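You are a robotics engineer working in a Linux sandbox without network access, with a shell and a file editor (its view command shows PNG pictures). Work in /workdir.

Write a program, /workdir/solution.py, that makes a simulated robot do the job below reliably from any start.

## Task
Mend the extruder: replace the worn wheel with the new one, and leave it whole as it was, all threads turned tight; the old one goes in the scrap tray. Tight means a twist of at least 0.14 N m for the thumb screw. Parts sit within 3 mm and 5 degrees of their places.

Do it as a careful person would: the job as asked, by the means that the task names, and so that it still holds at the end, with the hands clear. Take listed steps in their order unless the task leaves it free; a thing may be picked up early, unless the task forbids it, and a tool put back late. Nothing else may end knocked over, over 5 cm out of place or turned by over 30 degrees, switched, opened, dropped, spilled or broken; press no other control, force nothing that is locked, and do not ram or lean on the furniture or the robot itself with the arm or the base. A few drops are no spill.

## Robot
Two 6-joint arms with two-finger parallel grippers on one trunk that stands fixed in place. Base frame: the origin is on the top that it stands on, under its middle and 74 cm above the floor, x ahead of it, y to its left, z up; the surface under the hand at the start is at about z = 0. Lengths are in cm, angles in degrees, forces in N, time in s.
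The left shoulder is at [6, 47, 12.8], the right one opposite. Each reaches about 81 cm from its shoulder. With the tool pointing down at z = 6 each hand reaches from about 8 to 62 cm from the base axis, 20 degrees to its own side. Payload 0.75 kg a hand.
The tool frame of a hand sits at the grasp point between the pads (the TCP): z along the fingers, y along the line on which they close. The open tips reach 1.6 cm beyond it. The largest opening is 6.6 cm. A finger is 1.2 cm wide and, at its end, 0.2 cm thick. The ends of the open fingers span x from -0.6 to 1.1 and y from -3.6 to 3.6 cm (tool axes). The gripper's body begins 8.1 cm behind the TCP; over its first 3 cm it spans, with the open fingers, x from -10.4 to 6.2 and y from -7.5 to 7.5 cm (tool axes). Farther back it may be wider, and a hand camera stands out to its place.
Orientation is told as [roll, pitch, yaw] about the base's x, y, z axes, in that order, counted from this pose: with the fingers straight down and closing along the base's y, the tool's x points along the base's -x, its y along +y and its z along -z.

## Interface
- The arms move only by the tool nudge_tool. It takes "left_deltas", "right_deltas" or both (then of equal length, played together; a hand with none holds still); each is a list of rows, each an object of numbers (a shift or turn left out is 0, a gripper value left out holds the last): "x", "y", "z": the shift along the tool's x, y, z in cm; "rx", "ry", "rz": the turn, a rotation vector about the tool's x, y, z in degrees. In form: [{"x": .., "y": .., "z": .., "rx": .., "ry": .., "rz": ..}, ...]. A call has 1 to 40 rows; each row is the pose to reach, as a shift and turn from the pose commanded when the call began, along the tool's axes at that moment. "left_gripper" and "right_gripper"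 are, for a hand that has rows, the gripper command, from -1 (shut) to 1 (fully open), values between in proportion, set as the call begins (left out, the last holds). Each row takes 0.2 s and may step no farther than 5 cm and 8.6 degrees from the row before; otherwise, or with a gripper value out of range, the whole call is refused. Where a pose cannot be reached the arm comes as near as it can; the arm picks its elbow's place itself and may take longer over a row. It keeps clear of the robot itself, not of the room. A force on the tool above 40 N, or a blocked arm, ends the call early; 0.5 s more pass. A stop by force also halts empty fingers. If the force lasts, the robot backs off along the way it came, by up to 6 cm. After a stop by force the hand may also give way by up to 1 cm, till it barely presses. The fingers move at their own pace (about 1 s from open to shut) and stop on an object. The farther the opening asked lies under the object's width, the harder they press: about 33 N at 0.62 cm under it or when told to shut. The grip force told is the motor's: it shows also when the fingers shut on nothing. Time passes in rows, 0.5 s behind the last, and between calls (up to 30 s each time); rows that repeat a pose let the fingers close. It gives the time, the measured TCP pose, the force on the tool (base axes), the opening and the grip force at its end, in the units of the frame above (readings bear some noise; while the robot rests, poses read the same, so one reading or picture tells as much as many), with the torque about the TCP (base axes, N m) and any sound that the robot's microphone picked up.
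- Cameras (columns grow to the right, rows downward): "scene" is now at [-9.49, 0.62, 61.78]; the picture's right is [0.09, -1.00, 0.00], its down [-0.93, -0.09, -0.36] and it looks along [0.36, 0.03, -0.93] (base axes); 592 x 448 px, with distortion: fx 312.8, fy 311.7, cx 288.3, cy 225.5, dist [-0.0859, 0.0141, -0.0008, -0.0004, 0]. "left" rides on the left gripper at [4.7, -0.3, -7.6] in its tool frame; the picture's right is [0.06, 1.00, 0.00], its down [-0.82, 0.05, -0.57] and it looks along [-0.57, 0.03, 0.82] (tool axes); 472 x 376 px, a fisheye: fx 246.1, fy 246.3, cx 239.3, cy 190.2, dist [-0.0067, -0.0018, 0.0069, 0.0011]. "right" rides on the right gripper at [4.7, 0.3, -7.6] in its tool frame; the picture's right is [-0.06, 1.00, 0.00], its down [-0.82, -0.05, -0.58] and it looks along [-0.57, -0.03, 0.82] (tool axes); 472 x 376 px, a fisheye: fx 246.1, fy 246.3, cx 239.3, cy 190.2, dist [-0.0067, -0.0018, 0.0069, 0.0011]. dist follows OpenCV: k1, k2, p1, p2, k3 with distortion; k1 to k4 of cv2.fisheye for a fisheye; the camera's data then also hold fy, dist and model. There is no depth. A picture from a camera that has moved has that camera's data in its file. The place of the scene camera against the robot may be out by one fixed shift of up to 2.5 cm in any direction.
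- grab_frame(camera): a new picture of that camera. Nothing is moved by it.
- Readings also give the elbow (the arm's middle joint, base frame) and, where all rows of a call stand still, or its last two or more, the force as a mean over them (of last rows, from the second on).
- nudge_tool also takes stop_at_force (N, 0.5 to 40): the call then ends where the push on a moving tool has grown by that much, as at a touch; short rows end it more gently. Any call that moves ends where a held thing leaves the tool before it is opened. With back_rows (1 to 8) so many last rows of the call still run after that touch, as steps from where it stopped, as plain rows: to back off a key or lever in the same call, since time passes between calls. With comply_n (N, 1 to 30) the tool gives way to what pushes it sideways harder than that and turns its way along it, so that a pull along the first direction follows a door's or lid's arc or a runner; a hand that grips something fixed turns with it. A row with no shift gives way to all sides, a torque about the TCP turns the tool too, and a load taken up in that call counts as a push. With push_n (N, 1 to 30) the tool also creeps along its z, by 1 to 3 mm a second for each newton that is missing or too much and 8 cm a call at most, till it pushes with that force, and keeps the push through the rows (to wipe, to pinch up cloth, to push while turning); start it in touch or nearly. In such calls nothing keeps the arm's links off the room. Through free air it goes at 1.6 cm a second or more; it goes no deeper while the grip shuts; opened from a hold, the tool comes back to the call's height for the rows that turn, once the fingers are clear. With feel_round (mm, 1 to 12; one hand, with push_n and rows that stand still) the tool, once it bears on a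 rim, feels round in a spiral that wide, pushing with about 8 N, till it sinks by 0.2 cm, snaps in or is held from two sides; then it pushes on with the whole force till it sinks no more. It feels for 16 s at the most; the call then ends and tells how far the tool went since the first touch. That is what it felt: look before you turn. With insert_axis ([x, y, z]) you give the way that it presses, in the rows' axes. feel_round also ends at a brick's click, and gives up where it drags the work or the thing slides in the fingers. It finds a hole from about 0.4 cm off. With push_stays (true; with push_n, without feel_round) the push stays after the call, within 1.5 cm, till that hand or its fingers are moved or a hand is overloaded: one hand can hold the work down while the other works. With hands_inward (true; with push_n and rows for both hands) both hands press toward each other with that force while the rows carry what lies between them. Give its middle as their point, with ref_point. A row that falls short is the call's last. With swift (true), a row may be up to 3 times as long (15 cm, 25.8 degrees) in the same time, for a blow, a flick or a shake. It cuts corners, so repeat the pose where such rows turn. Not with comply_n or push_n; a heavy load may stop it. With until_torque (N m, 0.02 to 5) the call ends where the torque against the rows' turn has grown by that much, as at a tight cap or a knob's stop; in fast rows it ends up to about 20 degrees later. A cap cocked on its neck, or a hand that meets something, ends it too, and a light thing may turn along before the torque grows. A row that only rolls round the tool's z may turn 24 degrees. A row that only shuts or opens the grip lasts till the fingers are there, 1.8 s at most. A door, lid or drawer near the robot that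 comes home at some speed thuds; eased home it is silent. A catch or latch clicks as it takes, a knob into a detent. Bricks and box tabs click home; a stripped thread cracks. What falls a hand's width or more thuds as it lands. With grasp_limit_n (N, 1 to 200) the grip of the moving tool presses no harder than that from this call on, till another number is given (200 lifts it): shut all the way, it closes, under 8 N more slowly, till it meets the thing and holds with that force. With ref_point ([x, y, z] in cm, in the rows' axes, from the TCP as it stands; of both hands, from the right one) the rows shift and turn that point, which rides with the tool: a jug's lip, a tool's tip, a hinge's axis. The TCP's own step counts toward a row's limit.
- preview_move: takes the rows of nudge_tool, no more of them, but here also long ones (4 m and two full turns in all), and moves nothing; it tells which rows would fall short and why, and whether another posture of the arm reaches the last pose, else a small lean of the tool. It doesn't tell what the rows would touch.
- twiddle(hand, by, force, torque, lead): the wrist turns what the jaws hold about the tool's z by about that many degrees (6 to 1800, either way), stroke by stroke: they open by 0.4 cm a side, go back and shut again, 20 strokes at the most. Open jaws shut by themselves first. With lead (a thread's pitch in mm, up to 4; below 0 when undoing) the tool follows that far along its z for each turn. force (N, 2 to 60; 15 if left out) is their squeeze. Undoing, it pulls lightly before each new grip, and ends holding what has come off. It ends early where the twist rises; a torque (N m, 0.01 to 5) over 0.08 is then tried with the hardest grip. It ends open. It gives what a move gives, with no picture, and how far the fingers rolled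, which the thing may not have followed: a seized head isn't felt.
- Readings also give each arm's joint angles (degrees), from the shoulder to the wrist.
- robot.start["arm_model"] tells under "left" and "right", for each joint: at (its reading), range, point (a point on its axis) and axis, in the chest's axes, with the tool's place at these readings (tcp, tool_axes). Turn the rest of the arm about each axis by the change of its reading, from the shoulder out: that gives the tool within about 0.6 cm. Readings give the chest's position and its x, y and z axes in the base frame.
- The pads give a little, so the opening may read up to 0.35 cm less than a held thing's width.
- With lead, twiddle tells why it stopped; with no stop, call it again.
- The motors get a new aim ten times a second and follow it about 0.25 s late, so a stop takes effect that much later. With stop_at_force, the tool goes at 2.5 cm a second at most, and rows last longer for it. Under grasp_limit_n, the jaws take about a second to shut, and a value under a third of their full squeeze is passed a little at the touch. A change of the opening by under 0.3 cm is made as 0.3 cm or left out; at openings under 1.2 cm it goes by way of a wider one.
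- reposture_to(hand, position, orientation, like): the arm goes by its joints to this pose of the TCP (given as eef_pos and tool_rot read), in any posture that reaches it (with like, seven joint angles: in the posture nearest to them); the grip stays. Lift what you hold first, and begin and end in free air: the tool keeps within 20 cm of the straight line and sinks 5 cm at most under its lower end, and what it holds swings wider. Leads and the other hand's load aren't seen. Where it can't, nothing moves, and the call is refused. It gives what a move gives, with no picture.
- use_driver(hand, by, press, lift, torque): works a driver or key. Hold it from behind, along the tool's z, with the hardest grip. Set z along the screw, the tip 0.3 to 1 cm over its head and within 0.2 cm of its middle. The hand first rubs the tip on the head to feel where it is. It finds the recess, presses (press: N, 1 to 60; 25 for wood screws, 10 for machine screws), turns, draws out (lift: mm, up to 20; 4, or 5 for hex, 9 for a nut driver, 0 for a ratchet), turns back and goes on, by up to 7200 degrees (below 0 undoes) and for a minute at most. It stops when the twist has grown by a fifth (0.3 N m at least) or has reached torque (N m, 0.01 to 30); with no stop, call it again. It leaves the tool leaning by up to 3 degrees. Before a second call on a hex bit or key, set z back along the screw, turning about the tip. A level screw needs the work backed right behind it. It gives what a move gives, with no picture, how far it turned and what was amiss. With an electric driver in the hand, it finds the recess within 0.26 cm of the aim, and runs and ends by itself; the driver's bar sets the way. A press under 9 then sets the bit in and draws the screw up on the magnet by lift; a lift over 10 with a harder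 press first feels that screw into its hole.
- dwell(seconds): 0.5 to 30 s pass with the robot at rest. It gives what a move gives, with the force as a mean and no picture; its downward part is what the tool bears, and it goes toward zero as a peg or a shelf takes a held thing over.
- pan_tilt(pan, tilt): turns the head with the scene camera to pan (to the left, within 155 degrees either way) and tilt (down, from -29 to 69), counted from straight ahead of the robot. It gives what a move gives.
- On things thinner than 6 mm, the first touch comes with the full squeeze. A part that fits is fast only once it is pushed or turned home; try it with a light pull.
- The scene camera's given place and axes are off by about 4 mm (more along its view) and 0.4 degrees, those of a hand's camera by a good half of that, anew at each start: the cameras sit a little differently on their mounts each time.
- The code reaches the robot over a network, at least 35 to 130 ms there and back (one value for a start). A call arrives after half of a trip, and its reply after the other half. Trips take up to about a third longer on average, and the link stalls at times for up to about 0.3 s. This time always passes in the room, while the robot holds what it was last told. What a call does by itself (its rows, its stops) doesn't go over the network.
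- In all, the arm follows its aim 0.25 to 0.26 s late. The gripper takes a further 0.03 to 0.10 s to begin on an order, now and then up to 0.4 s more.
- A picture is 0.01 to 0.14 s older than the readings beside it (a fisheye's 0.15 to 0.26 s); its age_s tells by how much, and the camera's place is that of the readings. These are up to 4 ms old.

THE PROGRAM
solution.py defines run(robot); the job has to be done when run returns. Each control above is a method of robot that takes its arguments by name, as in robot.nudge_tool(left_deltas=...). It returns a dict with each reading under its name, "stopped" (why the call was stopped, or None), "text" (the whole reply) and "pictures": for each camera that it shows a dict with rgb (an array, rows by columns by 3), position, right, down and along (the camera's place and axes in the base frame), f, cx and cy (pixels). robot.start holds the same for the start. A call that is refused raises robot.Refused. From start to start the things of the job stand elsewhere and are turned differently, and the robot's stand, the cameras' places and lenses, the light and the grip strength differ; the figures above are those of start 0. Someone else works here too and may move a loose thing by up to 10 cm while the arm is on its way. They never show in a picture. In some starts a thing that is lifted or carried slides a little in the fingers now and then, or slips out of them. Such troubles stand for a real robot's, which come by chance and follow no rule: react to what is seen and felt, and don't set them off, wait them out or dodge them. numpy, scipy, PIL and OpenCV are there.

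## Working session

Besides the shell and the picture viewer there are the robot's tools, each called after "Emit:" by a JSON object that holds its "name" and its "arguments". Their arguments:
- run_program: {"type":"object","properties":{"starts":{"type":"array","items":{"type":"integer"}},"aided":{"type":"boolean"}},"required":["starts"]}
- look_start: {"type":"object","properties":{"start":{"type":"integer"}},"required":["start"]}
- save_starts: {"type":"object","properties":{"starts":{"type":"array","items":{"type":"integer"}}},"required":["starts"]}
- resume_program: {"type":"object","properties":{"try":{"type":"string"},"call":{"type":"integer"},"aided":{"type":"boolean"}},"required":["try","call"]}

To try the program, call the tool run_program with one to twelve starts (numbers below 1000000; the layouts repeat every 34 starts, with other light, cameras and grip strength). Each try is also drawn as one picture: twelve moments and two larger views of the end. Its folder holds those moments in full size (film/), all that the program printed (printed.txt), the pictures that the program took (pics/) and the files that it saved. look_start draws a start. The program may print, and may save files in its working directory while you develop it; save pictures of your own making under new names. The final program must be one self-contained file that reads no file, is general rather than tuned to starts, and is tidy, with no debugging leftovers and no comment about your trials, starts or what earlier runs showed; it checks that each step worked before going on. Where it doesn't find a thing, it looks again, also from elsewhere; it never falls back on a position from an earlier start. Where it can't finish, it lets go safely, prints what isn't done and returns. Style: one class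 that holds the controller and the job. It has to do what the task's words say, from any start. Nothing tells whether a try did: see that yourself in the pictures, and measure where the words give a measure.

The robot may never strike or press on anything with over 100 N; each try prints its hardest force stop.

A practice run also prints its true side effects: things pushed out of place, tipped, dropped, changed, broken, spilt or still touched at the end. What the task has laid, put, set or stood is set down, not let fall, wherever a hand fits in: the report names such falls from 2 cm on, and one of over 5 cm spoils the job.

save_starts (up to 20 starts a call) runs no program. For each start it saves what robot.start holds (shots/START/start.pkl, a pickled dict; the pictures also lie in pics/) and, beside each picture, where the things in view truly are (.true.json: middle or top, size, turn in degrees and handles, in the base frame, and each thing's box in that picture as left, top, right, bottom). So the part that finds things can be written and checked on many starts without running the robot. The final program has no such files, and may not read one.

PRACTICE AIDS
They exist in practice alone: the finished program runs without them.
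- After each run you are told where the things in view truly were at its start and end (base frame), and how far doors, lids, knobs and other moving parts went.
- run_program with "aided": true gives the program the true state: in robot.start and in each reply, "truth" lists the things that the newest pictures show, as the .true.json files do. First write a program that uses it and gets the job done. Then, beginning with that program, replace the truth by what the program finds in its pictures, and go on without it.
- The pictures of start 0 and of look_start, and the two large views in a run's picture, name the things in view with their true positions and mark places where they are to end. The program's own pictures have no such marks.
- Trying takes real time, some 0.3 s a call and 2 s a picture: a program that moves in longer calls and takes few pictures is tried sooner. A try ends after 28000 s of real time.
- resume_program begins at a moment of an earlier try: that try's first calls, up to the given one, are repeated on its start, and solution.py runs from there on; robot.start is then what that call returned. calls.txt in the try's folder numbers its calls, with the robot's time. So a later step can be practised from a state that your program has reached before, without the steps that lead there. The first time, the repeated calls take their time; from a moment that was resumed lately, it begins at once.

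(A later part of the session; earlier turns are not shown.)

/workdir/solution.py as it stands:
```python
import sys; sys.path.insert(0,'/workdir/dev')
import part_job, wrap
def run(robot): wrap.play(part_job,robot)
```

```bash
cd /workdir; cut -c1-210 runs/026_start0/printed.txt | head -150
```

```text
   0     0 ===== find the extruder
   9     9 mount [ 4.79  0.32 -7.78] [(array([ 4.78,  0.32, -7.77]), np.float64(1.0)), (array([ 4.79,  0.32, -7.78]), np.float64(1.0)), (array([ 4.78,  0.31, -7.77]), np.float64(0.8))]
/workdir/dev/part_find.py:30: RuntimeWarning: invalid value encountered in sqrt
  score = allowed * band_mean(green, faces[0], yaw, 0.6, 2.0) ** 0.5
  14    17 extruder [12.05 -6.21  0.  ] -2.642061092766083 err [-0.    0.16  0.33 -1.05  0.71  0.01] shift [-0.95 -2.01  0.  ] spot 0.33 fit 0.99 333
  14    17 ===== look over the top
  19    25 sight tray 0.77 [-0.8  20.59  0.  ] TRUE [ 0.   20.    0.05] -90.0 0
  19    25 sight screw block 0.70 [  7.   -18.29   0.  ] TRUE [  6. -18.   0.] -90.0 0
  19    25 sight new wheel 0.84 [  0.06 -15.41   0.  ] TRUE [ -0.5 -15.    0. ] -167.0 0
  20    30 ===== undo the first screw
  22    31 orient [ 0.04 -4.2  14.42] err [ 0.34  0.27  0.12 -1.14  0.64  0.39] fit 0.99 333
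  25    33 orient [ 0.07 -4.62 11.96] err [ 0.36  0.43 -0.09 -1.2   0.95  0.48] fit 0.99 298
  31    44 stroke True 319 [-0.04 -4.48 11.4 ] F [0.2, -4.7, 1.9] T 0.0 w 1.84 33.3
  36    55 stroke True 320 [ 0.04 -4.6  11.64] F [0.4, 5.1, -0.5] T -0.01 w 1.84 32.9
  41    66 stroke True 319 [-0.04 -4.64 11.67] F [-0.4, -3.4, 1.9] T -0.06 w 1.84 33.4
  45    76 stroke True 318 [-0.01 -4.54 11.71] F [0.2, -0.1, -0.6] T -0.02 w 1.85 33.4
  49    86 stroke True 319 [-0.03 -4.55 11.72] F [-0.6, -1.2, -0.2] T -0.02 w 1.85 33.4
  53    96 stroke True 319 [ 0.   -4.56 11.72] F [-1.0, -0.2, 0.7] T -0.01 w 1.85 33.5
  54    97 ===== undo the second screw
  58   104 orient [ 0.46  4.36 14.94] err [-0.19  0.29  0.15 -1.08  0.65 -0.2 ] fit 0.98 219
  61   107 orient [ 0.05  4.63 11.69] err [-0.22  0.23  0.28 -1.12  0.38 -0.2 ] fit 0.99 188
  70   120 stroke True 320 [ 0.05  4.58 11.49] F [0.1, 3.0, 0.3] T -0.03 w 1.85 33.5
  74   131 stroke True 319 [ 0.05  4.56 11.67] F [0.2, -1.1, -7.9] T -0.03 w 1.84 32.6
  79   142 stroke True 319 [ 0.    4.64 11.67] F [-0.9, -6.5, 1.9] T -0.02 w 1.85 33.0
  83   152 stroke True 319 [ 0.04  4.74 11.68] F [-0.4, -3.1, -1.7] T -0.01 w 1.85 33.5
  87   162 stroke True 319 [ 0.02  4.66 11.6 ] F [-0.2, 0.7, 0.6] T 0.0 w 1.85 32.9
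  91   172 stroke True 319 [-0.02  4.66 11.62] F [0.4, -0.6, 1.7] T 0.01 w 1.84 33.3
  92   173 ===== take off the bridge
  96   180 orient [-0.26  0.1  14.08] err [ 0.04  0.27  0.18 -1.07  0.51  0.07] fit 0.98 299
  98   181 orient [-0.04  0.27 12.36] err [ 0.03  0.33  0.06 -1.13  0.66  0.06] fit 0.99 265
 101   185 close bridge 2.27 33.0 moved [-0.02 -0.06 -0.11] F [-0.49  1.34  6.62]
 102   186   step [ 0.09 -0.09  9.36] miss [-0.08  0.09  0.14] F [-0.3  0.6 -3. ]
 103   187   step [ 0.1   0.08 10.38] miss [-0.1  -0.06 -0.21] F [ 1.2  4.1 -0.7]
 104   187 choose [23.95 -9.77  1.63] yaw 87 axis [ 0. -0. -1.] cost 40.4 clear 1.6
 109   194   step [12.25 -3.24  0.71] miss [-0.13  0.01 -0.03] F [-1.  -3.2 -0.9]
 110   195   step [12.14 -3.15  0.48] miss [-0.03 -0.09 -0.08] F [-1.9 -2.4  0.4]
 111   196   step [12.04 -3.33  0.1 ] miss [0.07 0.09 0.09] F [0.8 0.2 2.2]
 112   196   step [12.05 -3.29 -0.06] miss [ 0.06  0.05 -0.14] F [-1.  -3.4  9.6]
 113   198   step [12.11 -3.19 -0.06] miss [ 0.   -0.04 -0.31] F [-1.2 -2.3 17.3]
 113   198 press -> False
 114   198 let go bridge [12.11 -3.19 -0.06]
 115   200 ===== take off the gear
 117   202 orient [ 0.22  0.27 14.29] err [ 0.01  0.33  0.09 -1.08  0.65  0.04] fit 0.99 258
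 119   203 orient [ 0.15  0.37 12.69] err [-0.    0.31  0.   -1.1   0.82  0.18] fit 0.99 237
 124   209 close gear 1.67 32.4 moved [ 0.01  0.02 -0.  ] F [-1.55 -4.59  1.36]
 125   210   step [ 0.   -0.06  7.6 ] miss [0.01 0.05 0.2 ] F [-0.7  1.7 -2.5]
 126   211   step [ 0.   -0.05  8.41] miss [ 0.    0.04 -0.01] F [ 0.9  0.2 -3.3]
 127   212   step [0.02 0.01 9.22] miss [-0.01 -0.01 -0.01] F [ 0.4  0.7 -2.7]
 128   213   step [-0.01  0.01  9.98] miss [ 0.01 -0.    0.04] F [ 0.4  0.1 -3. ]
 129   213 choose [  4.03 -15.64   2.33] yaw 87 axis [-0.  0. -1.] cost 40.5 clear 1.7
 134   220   step [ -7.65 -10.22   0.6 ] miss [ 0.05  0.07 -0.01] F [-0.1  0.5  1.1]
 135   221   step [ -7.47 -10.07   0.28] miss [-0.12 -0.06  0.01] F [1.3 0.3 2.7]
 136   222   step [ -7.5  -10.07   0.06] miss [-0.09 -0.07 -0.07] F [ 2.2 -2.  11.9]
 137   223   step [ -7.51 -10.06   0.06] miss [-0.08 -0.08 -0.3 ] F [ 3.  -3.8 19.8]
 137   223 press -> False
 138   224 let go gear [ -7.51 -10.06   0.06]
 139   225 ===== put the worn wheel in the tray
 141   227 orient [-0.4   0.07 14.85] err [ 0.19  0.27  0.13 -1.21  0.68  0.21] fit 0.98 240
 143   228 orient [-0.1   0.28 12.66] err [ 0.02  0.25  0.04 -1.15  0.75  0.15] fit 0.98 227
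 150   236 close worn wheel 1.33 33.0 moved [ 0.08 -0.01  0.03] F [ 1.17  5.02 -0.01]
 151   237   step [0.03 0.04 6.07] miss [-0.02 -0.03  0.13] F [ 0.3  0.3 -3.2]
 152   238   step [0.   0.03 6.81] miss [-0.01 -0.04  0.06] F [ 1.2  0.2 -3.8]
 153   239   step [0.   0.02 7.73] miss [-0.   -0.02 -0.12] F [ 1.  -0.8 -3.4]
 154   240   step [ 0.02 -0.04  8.5 ] miss [-0.02  0.04  0.03] F [ 0.4 -0.4 -2.9]
 155   241   step [-0.05  0.13  9.31] miss [ 0.04 -0.13 -0.02] F [ 0.4  0.5 -3. ]
 156   242   step [-0.08  0.08 10.2 ] miss [ 0.07 -0.07 -0.09] F [ 0.1  1.5 -2. ]
 158   243 sight tray 0.23 [ 0.64 24.06  0.  ] TRUE [ 0.   20.    0.05] -90.0 0
 160   245 sight tray 0.24 [ 0.28 23.24  0.  ] TRUE [ 0.   20.    0.05] -90.0 0
 163   250 sight tray 0.74 [ 0.02 20.23  0.  ] TRUE [ 0.   20.    0.05] -90.0 0
 190   250 choose [12.72 11.23  2.58] yaw 90 axis [-0.    0.26 -0.96] cost 5.0 clear 2.4
 194   259 sight tray 0.74 [-0.78 20.19  0.  ] TRUE [ 0.   20.    0.05] -90.0 0
 198   264   step [-0.83 17.52  0.72] miss [-0.06  0.08  0.19] F [0.1 1.5 2.2]
 199   265   step [-0.86 17.57  0.62] miss [-0.03  0.03 -0.2 ] F [ 1.  -1.9  4.5]
 200   266   step [-0.88 17.7   0.6 ] miss [-0.01 -0.09 -0.28] F [ 0.3 -4.5  6.5]
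 201   267   step [-0.88 17.71  0.59] miss [-0.   -0.1  -0.29] F [ 0.5 -0.9  8.5]
 201   267 press -> False
 202   268 let go worn wheel [-0.88 17.71  0.59]
 203   270 ===== fit the new wheel
 204   270 choose [ 11.2  -21.38   2.2 ] yaw 132 axis [ 0.  0. -1.] cost 1.4 clear 2.1
 209   277 sight new wheel 0.88 [  0.24 -15.     0.  ] TRUE [ -0.5 -15.    0. ] -167.0 0
 211   279 refine new wheel [  0.13 -14.99   0.  ] 45.0 0.92 33 in hand [0.44 0.06 7.35] was [ 0.52 -0.01  7.35] TRUE [ -0.5 -15.    0. ] -167.0 0
 213   280 refine new wheel [  0.05 -15.03   0.  ] 45.0 0.69 25 in hand [0.21 0.19 4.47] was [0.24 0.1  4.47] TRUE [ -0.5 -15.    0. ] -167.0 0
 215   282   step [ -0.14 -14.7    2.21] miss [-0.02 -0.12 -0.01] F [0.6 0.4 0.9]
 216   283   step [ -0.26 -14.83   1.91] miss [ 0.1  0.  -0. ] F [-0.2  0.3  2.2]
 217   284   step [ -0.29 -14.74   1.64] miss [ 0.13 -0.09 -0.03] F [-0.8 -1.3 12.4]
 218   285   step [ -0.27 -14.72   1.64] miss [ 0.11 -0.11 -0.3 ] F [-3.1 -3.6 26.8]
 218   285 press -> False
 220   286 refine new wheel [  0.1  -15.     0.05] 45.0 0.58 21 in hand [0.25 0.17 2.12] was [0.24 0.23 2.12] TRUE [ -0.5 -15.    0. ] -167.0 0
 226   291 refine new wheel [  0.05 -15.02   0.05] 45.0 0.61 22 in hand [0.46 0.08 2.24] was [0.48 0.03 2.24] TRUE [ -0.5 -15.    0. ] -167.0 0
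 232   298 close new wheel 1.39 32.9 moved [-0.03 -0.1  -0.05] F [1.04 1.25 4.69]
 233   298 refine new wheel [  0.03 -15.13   0.05] 45.0 0.69 20 in hand [0.33 0.05 2.4 ] was [ 0.26 -0.04  2.4 ] TRUE [ -0.5 -15.1   0. ] -167.0 0
 234   298 refine new wheel [  0.03 -15.13   0.05] 45.0 0.66 19 in hand [0.33 0.04 2.4 ] was [ 0.26 -0.04  2.4 ] TRUE [ -0.5 -15.1   0. ] -167.0 0
 235   298 choose [12.09 -5.88 11.6 ] yaw 87 axis [ 0. -0. -1.] cost 0.1 clear 0.6
 240   304 orient [ 0.03  0.09 14.99] err [ 0.07  0.36  0.01 -1.15  0.71  0.23] fit 0.98 239 load [ 0.   -0.27 12.6 ] TRUE [ 0.  -0.3 12.6] 149.0 1
 243   306 orient [ 0.05  0.37 12.44] err [ 0.05  0.37  0.03 -1.18  0.66  0.17] fit 0.99 229 load [ 0.02  0.06 10.05] TRUE [ 0.1  0.1 10. ] 149.0 1
 243   306 refine new wheel [ 0.04  0.09 10.05] 0.2 0.29 8 in hand [0.3  0.03 2.4 ] was [0.33 0.04 2.4 ] TRUE [ 0.1  0.1 10. ] 149.0 1
 244   307   step [-0.07 -0.1   9.57] miss [0.06 0.08 0.18] F [-0.4 -0.8  0.8]
 245   308   step [ 0.01 -0.    9.06] miss [-0.01 -0.    0.21] F [-1.   2.   3.5]
 246   309   step [-0.01  0.    8.84] miss [ 0.01 -0.   -0.08] F [-0.5 -1.1  1.6]
 246   309 press -> True
 247   310   step [-0.04  0.03  8.66] miss [ 0.02 -0.03 -0.12] F [ 0.  -0.8  2. ]
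 248   311   step [-0.06  0.03  8.32] miss [ 0.05 -0.03  0.04] F [-0.6  0.   1.3]
 249   312   step [-0.03  0.    7.97] miss [ 0.02 -0.01  0.05] F [-1.  -0.8  0.9]
 250   313   step [-0.03  0.02  7.58] miss [ 0.01 -0.01  0.09] F [-2.   0.8  2. ]
 251   314   step [-0.04  0.02  7.46] miss [ 0.03 -0.01 -0.18] F [-1.1 -0.9  2. ]
 252   315   step [-0.03  0.    7.11] miss [ 0.03 -0.01  0.05] F [-2.2 -0.1  2. ]
 253   316   step [-0.06  0.01  6.83] miss [ 0.05 -0.02 -0.02] F [-1.8 -0.1  2.7]
 254   317   step [-0.04  0.    6.4 ] miss [0.03 0.01 0.13] F [-1.1  1.   2.3]
 255   318   step [-0.06 -0.03  6.05] miss [0.05 0.03 0.05] F [-1.2 -0.3  1.3]
 256   319   step [-0.06 -0.01  5.88] miss [ 0.04  0.01 -0.13] F [-2.6 -0.7  1.4]
 257   320   step [-0.06  0.04  5.6 ] miss [ 0.05 -0.04 -0.02] F [-3.  -1.1  2.2]
 258   321   step [-0.07  0.01  5.42] miss [ 0.06 -0.01 -0.12] F [-3.6 -1.2 11. ]
 259   322   step [-0.07  0.02  5.41] miss [ 0.06 -0.02 -0.29] F [-4.4 -4.8 17.8]
 259   322 press -> False
 260   323 let go new wheel [-0.07  0.02  5.41]
 261   324 ===== fit the gear
 262   324 choose [  4.1  -15.61   2.46] yaw 87 axis [ 0.  0. -1.] cost 0.1 clear 1.7
 264   326 sight gear 0.95 [-7.6  -9.95  0.  ] TRUE [-8.  -9.8  0. ] -91.0 0
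 266   328 refine gear [ -7.64 -10.13   0.06] -0.0 0.55 48 in hand [0.55 0.13 7.47] was [0.37 0.09 7.47] TRUE [-8.  -9.8  0. ] -91.0 0
 268   329 refine gear [ -7.64 -10.15   0.06] -0.0 0.41 33 in hand [0.26 0.05 4.54] was [0.25 0.05 4.54] TRUE [-8.  -9.8  0. ] -91.0 0
 274   334 refine gear [ -7.63 -10.11   0.06] -0.0 0.28 20 in hand [0.37 0.02 2.4 ] was [0.4  0.04 2.4 ] TRUE [-8.  -9.8  0. ] -91.0 0
 275   336 close gear 1.67 33.1 moved [-0.01  0.04  0.01] F [ 0.28 -2.36  1.19]
 276   336 refine gear [ -7.59 -10.12   0.06] -0.0 0.29 18 in hand [ 0.42 -0.02  2.41] was [0.41 0.01 2.41] TRUE [-7.9 -9.8  0. ] -91.0 0
 277   336 refine gear [ -7.6  -10.12   0.06] -0.0 0.32 20 in hand [ 0.42 -0.02  2.41] was [0.41 0.01 2.41] TRUE [-7.9 -9.8  0. ] -91.0 0
 278   336 choose [12.05 -5.8  11.61] yaw 87 axis [ 0.  0. -1.] cost 0.1 clear 0.6
 281   340 orient [-0.2   0.06 14.86] err [ 0.01  0.21  0.17 -1.08  0.59  0.17] fit 0.98 196 load [-0.19 -0.37 12.45] TRUE [-0.2 -0.3 12.4] -91.0 1
 284   342 orient [ 0.03  0.39 12.51] err [ 0.03  0.32  0.09 -1.13  0.62  0.06] fit 0.99 213 load [ 0.05 -0.03 10.11] TRUE [ 0.   0.  10.1] -91.0 0
 284   342 refine gear [ 0.05 -0.06 10.11] 0.1 0.44 28 in hand [ 0.44 -0.01  2.4 ] was [ 0.42 -0.02  2.41] TRUE [ 0.   0.  10.1] -91.0 0
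 285   343   step [0.08 0.08 9.86] miss [-0.07 -0.08 -0.05] F [-0.4  0.2  1.9]
 286   344   step [ 0.05 -0.04  9.45] miss [-0.04  0.03  0.11] F [0.3 1.3 1.8]
 287   345   step [ 0.03 -0.05  9.19] miss [-0.02  0.05 -0.04] F [-0.1 -0.5  2.3]
 288   346   step [-0.01 -0.02  8.91] miss [ 0.    0.01 -0.02] F [-1.2 -0.4  1.8]
 289   347   step [-0.02  0.    8.52] miss [0.01 0.   0.08] F [-0.2 -1.6  1.9]
 289   347 press -> True
 290   348   step [-0.   -0.    8.26] miss [-0.02  0.01 -0.03] F [-0.4 -1.7  2.5]
 291   349   step [-0.02  0.02  7.92] miss [ 0.   -0.01  0.04] F [ 0.  -2.5  2.3]
 292   350   step [-0.02  0.    7.68] miss [-0.01 -0.   -0.06] F [ 0.1 -2.6  2.3]
 293   351   step [-0.01  0.01  7.43] miss [-0.02  0.   -0.05] F [-0.1  0.8  2.2]
 294   352   step [-0.02  0.    7.09] miss [-0.    0.    0.04] F [0.4 0.3 1.1]
 294   352 press -> True
 295   352   step [-0.04 -0.02  7.02] miss [ 0.02  0.02 -0.23] F [-0.1 -2.8  8.4]
 296   354   step [-0.04 -0.01  7.02] miss [ 0.02  0.01 -0.3 ] F [-0.7 -1.8 14.8]
 296   354 press -> False
 297   354 let go gear [-0.04 -0.01  7.02]
 298   356 ===== fit the bridge
 299   356 choose [24.01 -9.65  1.69] yaw 88 axis [ 0.  0. -1.] cost 0.1 clear 1.7
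 302   359 sight bridge 0.76 [12.3  -3.03  0.  ] TRUE [12.  -3.7  0. ] -90.0 0
 304   361 refine bridge [12.08 -3.22 -0.06] 0.2 1.00 106 in hand [0.41 0.03 6.78] was [ 0.23 -0.2   6.78] TRUE [12.  -3.7  0. ] -90.0 0
 306   362 refine bridge [12.08 -3.21 -0.06] 0.3 1.00 104 in hand [0.23 0.09 3.8 ] was [0.25 0.08 3.8 ] TRUE [12.  -3.7  0. ] -90.0 0
 309   364 refine bridge [12.05 -3.22 -0.06] 0.2 1.00 103 in hand [ 0.31 -0.01  1.69] was [ 0.3  -0.04  1.69] TRUE [12.  -3.7  0. ] -90.0 0
```

```bash
cd /workdir && wc -l dev/*.py solution.py && cat dev/part_vision.py
```

```text
    37 dev/ba.py
    38 dev/base.py
    52 dev/ctl.py
    28 dev/dbg.py
    25 dev/devkit.py
    11 dev/draw.py
     6 dev/io_.py
    21 dev/kin.py
    18 dev/mont.py
   134 dev/part_arm.py
    37 dev/part_find.py
   700 dev/part_job.py
   302 dev/part_vision.py
    13 dev/plot.py
    40 dev/t1.py
    15 dev/t10.py
    20 dev/t11.py
    19 dev/t12.py
    12 dev/t2.py
    15 dev/t3.py
    11 dev/t4.py
    22 dev/t5.py
    12 dev/t6.py
    45 dev/t7.py
     9 dev/t8.py
    19 dev/t9.py
   255 dev/vis.py
    82 dev/wrap.py
     3 solution.py
  2001 total
"""Mends the extruder: the worn wheel goes to the scrap tray and the new one onto the shaft.

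Lengths are in cm and angles in degrees. Poses are 4 x 4 matrices. The joint readings are some
degrees off the truth, so the hand's pose is taken from the extruder's outline in its camera.
"""
from types import SimpleNamespace

import cv2
import numpy as np
from scipy.spatial.transform import Rotation

# ---------------------------------------------------------------- poses

DOWN = np.diag([-1.0, 1.0, -1.0, 1.0])


def pose(position=(0, 0, 0), turn=(0, 0, 0)):
    """A pose from a position and a rotation vector."""
    out = np.eye(4)
    out[:3, :3] = Rotation.from_rotvec(turn, degrees=True).as_matrix()
    out[:3, 3] = position
    return out


def level(position, yaw=0.0):
    return pose(position, (0, 0, yaw))


def inv(frame):
    return np.linalg.inv(frame)


def carry(frame, points):
    return np.asarray(points, float) @ frame[:3, :3].T + frame[:3, 3]


def turn_of(frame):
    return Rotation.from_matrix(frame[:3, :3]).as_rotvec(degrees=True)


def yaw_of(frame):
    return np.degrees(np.arctan2(-frame[0, 1], frame[1, 1]))


def wrap(angle, period=360.0):
    return (angle + period / 2) % period - period / 2


def gap(goal, frame):
    """Shift and turn, in the base's axes, that take a frame to the goal."""
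    return np.r_[goal[:3, 3] - frame[:3, 3], turn_of(goal @ inv(frame))]


def moved(frame, change):
    """The frame shifted and turned about its own origin, in the base's axes."""
    out = pose(turn=change[3:]) @ frame
    out[:3, 3] = frame[:3, 3] + change[:3]
    return out


def raised(frame, height):
    return pose((0, 0, height)) @ frame


# ---------------------------------------------------------------- shapes

def prism(x, y, half_x, half_y, radius, foot, top, stuff=None):
    """An upright solid with rounded corners. Its outline is looked for if it has a stuff."""
    return SimpleNamespace(x=x, y=y, half_x=half_x, half_y=half_y, radius=radius,
                           foot=foot, top=top, stuff=stuff, edges=None)


def rod(x, y, radius, foot, top, stuff=None):
    return prism(x, y, radius, radius, radius, foot, top, stuff)


def hole(x, y, radius, height):
    return rod(x, y, radius, height, height, "dark")


def finger_corners(width, reach):
    """The outline of a finger's end in the tool frame: outer back, tip, tip, inner back."""
    front, rear = np.array([0.935, width / 2, 1.57]), np.array([-0.11, width / 2, 1.57])
    return np.array([front + reach * np.array([0.148, 0.63, -1]), front,
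                     rear, rear + reach * np.array([-0.371, 0.107, -1])])


def finger_model(width):
    lines = []
    for mirror in ((1, 1, 1), (1, -1, 1)):
        corners = finger_corners(width, 1.5) * mirror
        for a, b, outward in zip(corners, corners[1:], np.array([(1, 0, 1), (0, -1, 0), (0, -1, 0)]) * mirror):
            points = a + (b - a) * np.linspace(0.15, 0.85, 9)[:, None]
            lines.append((points, np.tile(b - a, (9, 1)), np.tile(outward, (9, 1))))
    return [SimpleNamespace(edges=[np.vstack(c) for c in zip(*lines)], stuff="dark", foot=0, top=0)]


def footprint(solid, step=0.2):
    """Points round a solid's ground plan, and their normals."""
    points, normals = [], []
    inner = np.array([solid.half_x, solid.half_y]) - solid.radius
    for k, (corner, side) in enumerate(zip(((1, 1), (-1, 1), (-1, -1), (1, -1)),
                                           np.array([(0, 1), (-1, 0), (0, -1), (1, 0)]))):
        n = max(4, int(solid.radius * np.pi / 2 / step))
        angle = (k + (np.arange(n) + 0.5) / n) * np.pi / 2
        arc = np.c_[np.cos(angle), np.sin(angle)]
        length = 2 * inner[k % 2]
        n = int(length / step)
        along = (np.arange(n)[:, None] + 0.5) / max(n, 1) * length * (-side[1], side[0])
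        points += [corner * inner + solid.radius * arc, corner * inner + solid.radius * side + along]
        normals += [arc, np.tile(side, (n, 1))]
    return np.vstack(points) + (solid.x, solid.y), np.vstack(normals)


def contour(solid, eye):
    """Points on a solid's outline as seen from the eye, with tangents and outward directions."""
    if solid.edges:
        return solid.edges
    xy, normal = footprint(solid)
    facing = ((eye[:2] - xy) * normal).sum(1) > 0
    normal, up = np.c_[normal, np.zeros(len(xy))], np.array([0, 0, 1.0])
    return (np.c_[xy, np.where(facing, solid.foot, solid.top)], np.cross(up, normal),
            np.where(facing[:, None], normal - up, normal + up))


def plan_distance(solid, x, y):
    """How far points lie outside a solid's ground plan."""
    dx = np.abs(x - solid.x) - solid.half_x + solid.radius
    dy = np.abs(y - solid.y) - solid.half_y + solid.radius
    return np.hypot(np.maximum(dx, 0), np.maximum(dy, 0)) - solid.radius


def hidden(points, eye, solids, margin=0.05):
    """Which points have one of the solids between them and the eye."""
    out = np.zeros(len(points), bool)
    ray = eye - points
    rise = np.where(np.abs(ray[:, 2]) < 1e-6, 1e-6, ray[:, 2])
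    for solid in solids:
        if solid.top > solid.foot:
            a, b = (solid.foot - points[:, 2]) / rise, (solid.top - points[:, 2]) / rise
            near, far = np.maximum(np.minimum(a, b), 0.006), np.minimum(np.maximum(a, b), 1)
            t = near[:, None] + (far - near)[:, None] * np.linspace(0, 1, 9)
            distance = plan_distance(solid, points[:, :1] + ray[:, :1] * t, points[:, 1:2] + ray[:, 1:2] * t)
            out |= (far > near) & (distance.min(1) < margin)
    return out


# ---------------------------------------------------------------- pictures

def ramp(value, low, high):
    return np.clip((value - low) / (high - low), 0, 1)


def develop(picture):
    """A picture's camera pose, its colours balanced on the green top, and a map for each stuff."""
    camera = pose(picture["position"])
    axes = np.c_[picture["right"], picture["down"], picture["along"]]
    camera[:3, :3] = Rotation.from_matrix(axes).as_matrix()
    rgb = np.asarray(picture["rgb"], np.float32)
    r, g, b = cv2.split(cv2.blur(rgb, (5, 5)))
    green = (g > 1.04 * np.maximum(r, b)) & (g < 1.6 * np.minimum(r, b)) & (g > 60)
    if green.sum() > 500:
        rgb = rgb * np.float32([118, 140, 113] / np.array([np.median(c[green]) for c in (r, g, b)]))
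    r, g, b = cv2.split(cv2.GaussianBlur(rgb, (0, 0), 0.6) + 6)
    u, v, light = np.log(r / g), np.log(b / g), np.maximum(np.maximum(r, g), b)
    lit = ramp(light, 35, 50)
    maps = dict(
        green=ramp(-u, 0.05, 0.11) * ramp(-v, 0.06, 0.13) * ramp(v, -0.5, -0.4) * lit,
        yellow=ramp(-v, 0.45, 0.7) * ramp(-u, -0.45, -0.32) * ramp(u, -0.1, 0.0) * lit,
        wood=ramp(u, -0.03, 0.08) * ramp(-u, -0.55, -0.42) * ramp(v, -0.8, -0.55) * ramp(-v, 0.05, 0.15) * lit,
        purple=ramp(v, 0.12, 0.35) * ramp(u, -0.02, 0.1) * ramp(v - u, -0.05, 0.05) * ramp(light, 28, 42),
        red=ramp(u, 0.45, 0.8) * ramp(u - v, 0.3, 0.5) * ramp(v, -0.6, -0.4) * lit,
        brass=ramp(-v, 0.35, 0.6) * ramp(-u - v, -0.1, 0.1) * ramp(light, 25, 40),
        white=ramp(-np.hypot(u, v), -0.22, -0.1) * ramp(light, 110, 160),
        dull=ramp(-light, -95, -65) * ramp(u, -0.1, -0.03),
        dark=-np.log(r + g + b) / 0.7)
    return SimpleNamespace(lens=picture, camera=camera, rgb=rgb, blind=np.zeros(rgb.shape[:2], np.float32),
                           maps={name: np.float32(image) for name, image in maps.items()})


def project(view, points):
    """Pixels of points that are given in the camera's frame."""
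    lens, k = view.lens, view.lens["dist"]
    x, y, z = np.atleast_2d(points).T
    if lens["model"] == "fisheye":
        r = np.hypot(x, y) + 1e-9
        a = np.arctan2(r, z)
        scale = a * (1 + k[0] * a**2 + k[1] * a**4 + k[2] * a**6 + k[3] * a**8) / r
        x, y = x * scale, y * scale
    else:
        x, y = x / np.maximum(z, 1e-3), y / np.maximum(z, 1e-3)
        s = np.minimum(x * x + y * y, 2.5)
        scale = 1 + k[0] * s + k[1] * s**2 + k[4] * s**3
        x, y = (x * scale + 2 * k[2] * x * y + k[3] * (s + 2 * x * x),
                y * scale + 2 * k[3] * x * y + k[2] * (s + 2 * y * y))
    return np.c_[lens["f"] * x + lens["cx"], lens["fy"] * y + lens["cy"]]


def sample(image, pixels, outside=0):
    pixels = np.asarray(pixels, np.float32)
    return cv2.remap(image, pixels[..., 0], pixels[..., 1], cv2.INTER_LINEAR, borderValue=outside)


def mask_fingers(view, mount, width):
    """Marks the part of a hand camera's picture that the fingers fill."""
    height, breadth = view.blind.shape
    for mirror in ((1, 1, 1), (1, -1, 1)):
        corners = finger_corners(width - 0.1, 5.5) * mirror
        outline = project(view, carry(inv(mount), corners))
        border = 0 if outline[0, 0] < outline[1, 0] else breadth
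        polygon = np.vstack([(border, outline[0, 1] - 4), outline, (outline[3, 0], height), (border, height)])
        cv2.fillPoly(view.blind, [np.int32(polygon.round())], 1)
    view.blind = cv2.dilate(view.blind, np.ones((5, 5)))


def silhouette(view, model, frame, others=()):
    """The visible outline of a model at a pose in the camera's frame."""
    eye = inv(frame)[:3, 3]
    rows = []
    for solid in model:
        if solid.stuff:
            points, tangent, outward = contour(solid, eye)
            keep = ~hidden(points, eye, [other for other in model if other is not solid])
            for other, place in others:
                change = inv(place) @ frame
                keep &= ~hidden(carry(change, points), carry(change, eye), other, 0.12)
            rows.append((points[keep], tangent[keep], outward[keep], np.full(keep.sum(), solid.stuff)))
    points, tangent, outward, stuffs = (np.concatenate(column) for column in zip(*rows))
    pixel = project(view, carry(frame, points))
    along = project(view, carry(frame, points + 0.01 * tangent)) - pixel
    away = project(view, carry(frame, points + 0.01 * outward)) - pixel
    normal = np.c_[along[:, 1], -along[:, 0]] / (np.linalg.norm(along, axis=1)[:, None] + 1e-9)
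    normal *= np.sign((away * normal).sum(1))[:, None]
    keep = (pixel > 4).all(1) & (pixel < np.array(view.blind.shape[::-1]) - 5).all(1)
    keep[keep] = view.blind[tuple(pixel[keep].astype(int).T[::-1])] == 0
    return points[keep], pixel[keep], normal[keep], stuffs[keep]


def find_edges(view, pixel, normal, stuffs, reach):
    """How far along each normal the stuff ends, and whether that edge is clear."""
    steps = np.arange(-reach - 3.5, reach + 3.6, 0.5)
    line = pixel[:, None] + normal[:, None] * steps[:, None]
    inside = np.zeros(line.shape[:2], np.float32)
    for name in set(stuffs):
        inside[stuffs == name] = sample(view.maps[name], line[stuffs == name])
    drop = cv2.filter2D(inside, -1, np.float32([[1] * 5 + [0] * 3 + [-1] * 5]) / 5)
    slope = np.linalg.norm(np.gradient(sample(view.rgb, line), axis=1), axis=2)
    score = drop * (1 + 0.3 * np.minimum(slope / 15, 1)) * (1 - 0.3 * (steps / (reach + 1)) ** 2)
    score[(np.abs(steps) > reach) | (sample(view.blind, line) > 0)] = -1
    best = score.argmax(1)
    offset, fine = steps[best], np.arange(-3, 3.1, 0.5)
    for _ in range(2):
        colour = sample(view.rgb, pixel[:, None] + normal[:, None] * (offset[:, None] + fine)[..., None])
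        contrast = colour[:, :3].mean(1) - colour[:, -3:].mean(1)
        weight = np.maximum(-np.einsum("nkc,nc->nk", np.diff(colour, axis=1), contrast), 0) ** 2
        offset = offset + (weight * (fine[1:] - 0.25)).sum(1) / (weight.sum(1) + 1e-9)
    clear = (drop[np.arange(len(best)), best] > 0.45) & (score.max(1) > 0)
    return offset, clear & (np.linalg.norm(contrast, axis=1) > 14)


def best_shift(view, pixel, normal, stuffs, reach):
    """The shift in the picture that lays an outline best on its stuffs."""
    grid = np.mgrid[-reach:reach + 1:2, -reach:reach + 1:2].reshape(2, -1).T
    total = np.zeros(len(grid))
    for name in set(stuffs):
        image = cv2.GaussianBlur(view.maps[name], (0, 0), 1.5)
        at, out = grid[:, None] + pixel[stuffs == name], 3 * normal[stuffs == name]
        total += (np.clip(sample(image, at - out) - sample(image, at + out), -1, 1)
                  * (1 - sample(view.blind, at + out, 1))).sum(1)
    return grid[total.argmax()]


def fit(view, model, frame, pivot, spread, search=0, others=()):
    """Lays a model's outline on the picture, moving it about the pivot within a prior spread.

    All poses are in the camera's frame. Gives the pose and the share and number of points that fit.
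    """
    spread = np.maximum(spread, 1e-5)

    def place(x):
        return pivot @ pose(x[:3], x[3:]) @ inv(pivot) @ frame

    x = np.zeros(6)
    for reach in ([search] if search > 8 else []) + [8, 5, 3, 2, 2][0 if search else 1:]:
        points, pixel, normal, stuffs = silhouette(view, model, place(x), others)
        if len(points) < 8:
            return SimpleNamespace(frame=frame, share=0.0, count=0)
        if reach > 8:
            offset, clear = normal @ best_shift(view, pixel, normal, stuffs, reach), True
        else:
            offset, clear = find_edges(view, pixel, normal, stuffs, reach)
        slopes = 1e3 * np.stack([((project(view, carry(place(x + 1e-3 * e), points)) - pixel) * normal).sum(1)
                                 for e in np.eye(6)], 1)
        step = np.zeros(6)
        for scale in (1.0, 0.6, 0.35, 0.25):
            miss = (offset - slopes @ step) / max(scale * reach, 0.5)
            weight = clear / (1 + miss**2) ** 2 / np.clip(reach / 2, 1, 4) ** 2
            step = np.linalg.solve(slopes.T @ (slopes * weight[:, None]) + np.diag(spread**-2),
                                   slopes.T @ (weight * offset) - x / spread**2)
        x = x + step
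    close = clear & (np.abs(offset - slopes @ step) < 1)
    return SimpleNamespace(frame=place(x), share=close.mean(), count=int(close.sum()))
```

```bash
cd /workdir && cat dev/part_find.py && cat dev/wrap.py && cat solution.py
```

```text
from part_vision import *

CELL = 0.2
GRID = np.stack(np.meshgrid(np.arange(-14, 46, CELL), np.arange(-42, 36, CELL), indexing="ij"), -1)


def from_above(view, image, height):
    """A map of a picture as it lies on a level plane of the base frame."""
    points = carry(inv(view.camera), np.insert(GRID, 2, height, axis=2).reshape(-1, 3))
    return sample(image * (1 - view.blind), project(view, points).reshape(GRID.shape))


def band_mean(plan, solid, yaw, inner, outer):
    """For each place, the mean of a plan over a band round a solid that stands there."""
    n = int((np.hypot(solid.half_x, solid.half_y) + outer) / CELL) + 1
    x, y = np.mgrid[-n:n + 1, -n:n + 1] * CELL
    c, s = np.cos(np.radians(yaw)), np.sin(np.radians(yaw))
    distance = plan_distance(solid, c * x + s * y, c * y - s * x)
    kernel = np.float32((distance > inner) & (distance <= outer))
    return cv2.filter2D(plan, -1, kernel / kernel.sum(), borderType=cv2.BORDER_CONSTANT)


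def spot(view, model, allowed=1.0):
    """Where on the green top a model's stuffs show best: its pose and a score from 0 to 1."""
    faces = [solid for solid in model if solid.stuff and solid.top > solid.foot]
    plans = [from_above(view, view.maps[s.stuff], max(s.top - 0.6, s.foot)) for s in faces]
    green = from_above(view, view.maps["green"], 0)
    best = SimpleNamespace(frame=None, score=0.0)
    for yaw in [0] if faces[0].radius == faces[0].half_y else range(-90, 90, 5):
        score = allowed * band_mean(green, faces[0], yaw, 0.6, 2.0) ** 0.5
        for solid, plan in zip(faces, plans):
            contrast = band_mean(plan, solid, yaw, -9, 0) - 1.5 * band_mean(plan, solid, yaw, 0.5, 1.2)
            score = score * np.maximum(contrast, 0) ** (1 / len(faces))
        score = np.nan_to_num(score)
        if score.max() > best.score:
            best = SimpleNamespace(frame=level((*GRID.reshape(-1, 2)[score.argmax()], 0), yaw), score=score.max())
    return best
"""dev wrapper: logs everything"""
import sys,time,pickle,functools,traceback,warnings,json
import numpy as np
np.set_printoptions(precision=2,suppress=True,linewidth=200)
def instrument(M):
    class Dev(M.Mender):
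        depth=0
        def call(s,name,**k):
            o=super().call(name,**k); s.n+=1
            s.log.append(dict(name=name,args=k,cmd=s.aim.copy(),error=s.error.copy(),mount=s.mount,extruder=s.extruder,in_hand=s.in_hand,held=s.held and s.held.name,out={a:b for a,b in o.items() if a!='pictures'}))
            if name=='grab_frame': s.log[-1]['pic']=dict(o['pictures'][k['camera']]); s.npic=len(s.log)
            if 'truth' in o and name=='grab_frame': s.tr=o['truth']
            ex=[t for t in o['text'].split('\n') if t and not t.startswith(('left','chest','head','right_','t:','right joints','taken'))]
            if ex and name!='grab_frame': s.p('TEXT',ex)
            return o
        def p(s,*a): print('%4d %5.0f'%(len(s.log),s.now['t'])+' '*s.depth,*a)
        def local(s,T): return np.r_[(M.inv(s.extruder)@T)[:3,3]] if s.extruder is not None else T[:3,3]
        def truth(s,name):
            name={'gear':'reduction gear','bridge':'extruder bridge','tray':'scrap tray'}.get(name,name)
            for t in getattr(s,'tr',[]):
                if t['name']==name and 'centre' in t: return 'TRUE',np.array(t['centre'])-(12,-6,t['size'][2]/2),t['yaw'],t['tilt']
            return ()
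        def step(s,goal):
            super().step(goal)
            if s.verbose: s.p('  step',s.local(s.load() if s.held else s.tool()),'miss',M.gap(goal,s.tool())[:3],'F',s.force())
        def press(s,*a,**k):
            s.verbose=True
            try: r=super().press(*a,**k); s.p('press ->',r); return r
            finally: s.verbose=False
        def draw_off(s):
            s.verbose=True
            try: return super().draw_off()
            finally: s.verbose=False
        def orient(s):
            v=super().orient(); s.p('orient',s.local(s.tool()),'err',s.error,'fit %.2f %d'%(M.last.share,M.last.count),*( ('load',s.local(s.load()))+s.truth(s.held.name) if s.held else ())); return v
        def refine(s,view,part,spread,search):
            r=super().refine(view,part,spread,search); h=M.inv(s.tool())@r.frame
            s.p('refine',part.name,s.local(r.frame),'%.1f'%M.yaw_of(M.inv(s.extruder)@r.frame),'%.2f %d'%(r.share,r.count),'in hand',h[:3,3],'was',(M.inv(s.tool())@part.frame)[:3,3],*s.truth(part.name)); return r
        def sight(s,view,item):
            r=super().sight(view,item); s.p('sight',item.name,'%.2f'%M.lastspot.score,s.local(M.lastspot.frame) if M.lastspot.frame is not None else None,*s.truth(item.name)); return r
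        def choose(s,goals,costs,opening,*w):
            k=super().choose(goals,costs,opening,*w); g=goals[k]
            s.p('choose',g[:3,3],'yaw %.0f'%M.yaw_of(g@M.DOWN),'axis',g[:3,2],'cost %.1f'%costs[k],'clear %.1f'%s.clearance(M.carry(g,M.hand_points(opening)),*w).min()); return k
        def in_reach(s,g):
            r=super().in_reach(g); s.log.append(dict(name='preview',out={})); return r
        def stroke(s,*a,**k):
            r=super().stroke(*a,**k); s.p('stroke',r[1],'%.0f'%r[0],s.local(s.tool()),'F',s.log[-2]['out']['right_contact_force'],'T',s.log[-2]['out']['right_torque'][2],'w',s.log[-2]['out']['right_gripper_width'],s.log[-2]['out']['right_grasp_force']); return r
        def nip(s,*a):
            n=len(s.log); r=super().nip(*a); s.p('nip %.2f'%r,[l['out']['right_torque'][2] for l in s.log[n:] if l['out']['right_grasp_force']>5],s.local(s.tool())); return r
        def close_on(s,part):
            a=s.tool()[:3,3]
            try: super().close_on(part)
            finally: s.p('close',part.name,s.width(),s.now['right_grasp_force'],'moved',s.tool()[:3,3]-a,'F',s.force())
        def let_go(s):
            n=s.held; super().let_go(); s.p('let go',n.name,s.local(n.frame))
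        def calibrate(s):
            M.fits=[]; super().calibrate(); s.p('mount',s.mount[:3,3],[(M.inv(f.frame)[:3,3],round(f.share,2)) for f in M.fits])
        def find_extruder(s):
            super().find_extruder(); s.p('extruder',s.extruder[:3,3],M.yaw_of(s.extruder),'err',s.error,'shift',s.head_shift,'spot %.2f fit %.2f %d'%(M.lastspot.score,M.last.share,M.last.count))
        def attempt(s,name,action,*a):
            s.p('=====',name)
            pickle.dump({k:v for k,v in s.__dict__.items() if k not in('robot','log')}|{'now':{k:v for k,v in s.now.items() if k!='pictures'}},open('state_%s.pkl'%name.replace(' ','_'),'wb'))
            return super().attempt(name,action,*a)
    fit,spot=M.fit,M.spot; M.fits=[]
    def f(*a,**k): M.last=fit(*a,**k); M.fits.append(M.last); return M.last
    def g(*a,**k): M.lastspot=spot(*a,**k); return M.lastspot
    M.fit,M.spot=f,g
    Dev.n=0; Dev.verbose=False
    return Dev
def play(M,robot,state=None,skip=()):
    Dev=instrument(M)
    if state:
        d=Dev.__new__(Dev); d.__dict__.update(pickle.load(open(state,'rb'))); d.robot=robot
        first=state.split('state_')[-1][:-4].replace('_',' '); old=d.attempt; go=[False]
        def attempt(name,*a):
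            go[0]|=name==first
            return old(name,*a) if go[0] else True
        d.attempt=attempt
    else: d=Dev(robot)
    d.log=[]
    try: d.mend()
    finally: pickle.dump(d.log,open('log.pkl','wb'))
import sys; sys.path.insert(0,'/workdir/dev')
import part_job, wrap
def run(robot): wrap.play(part_job,robot)
```

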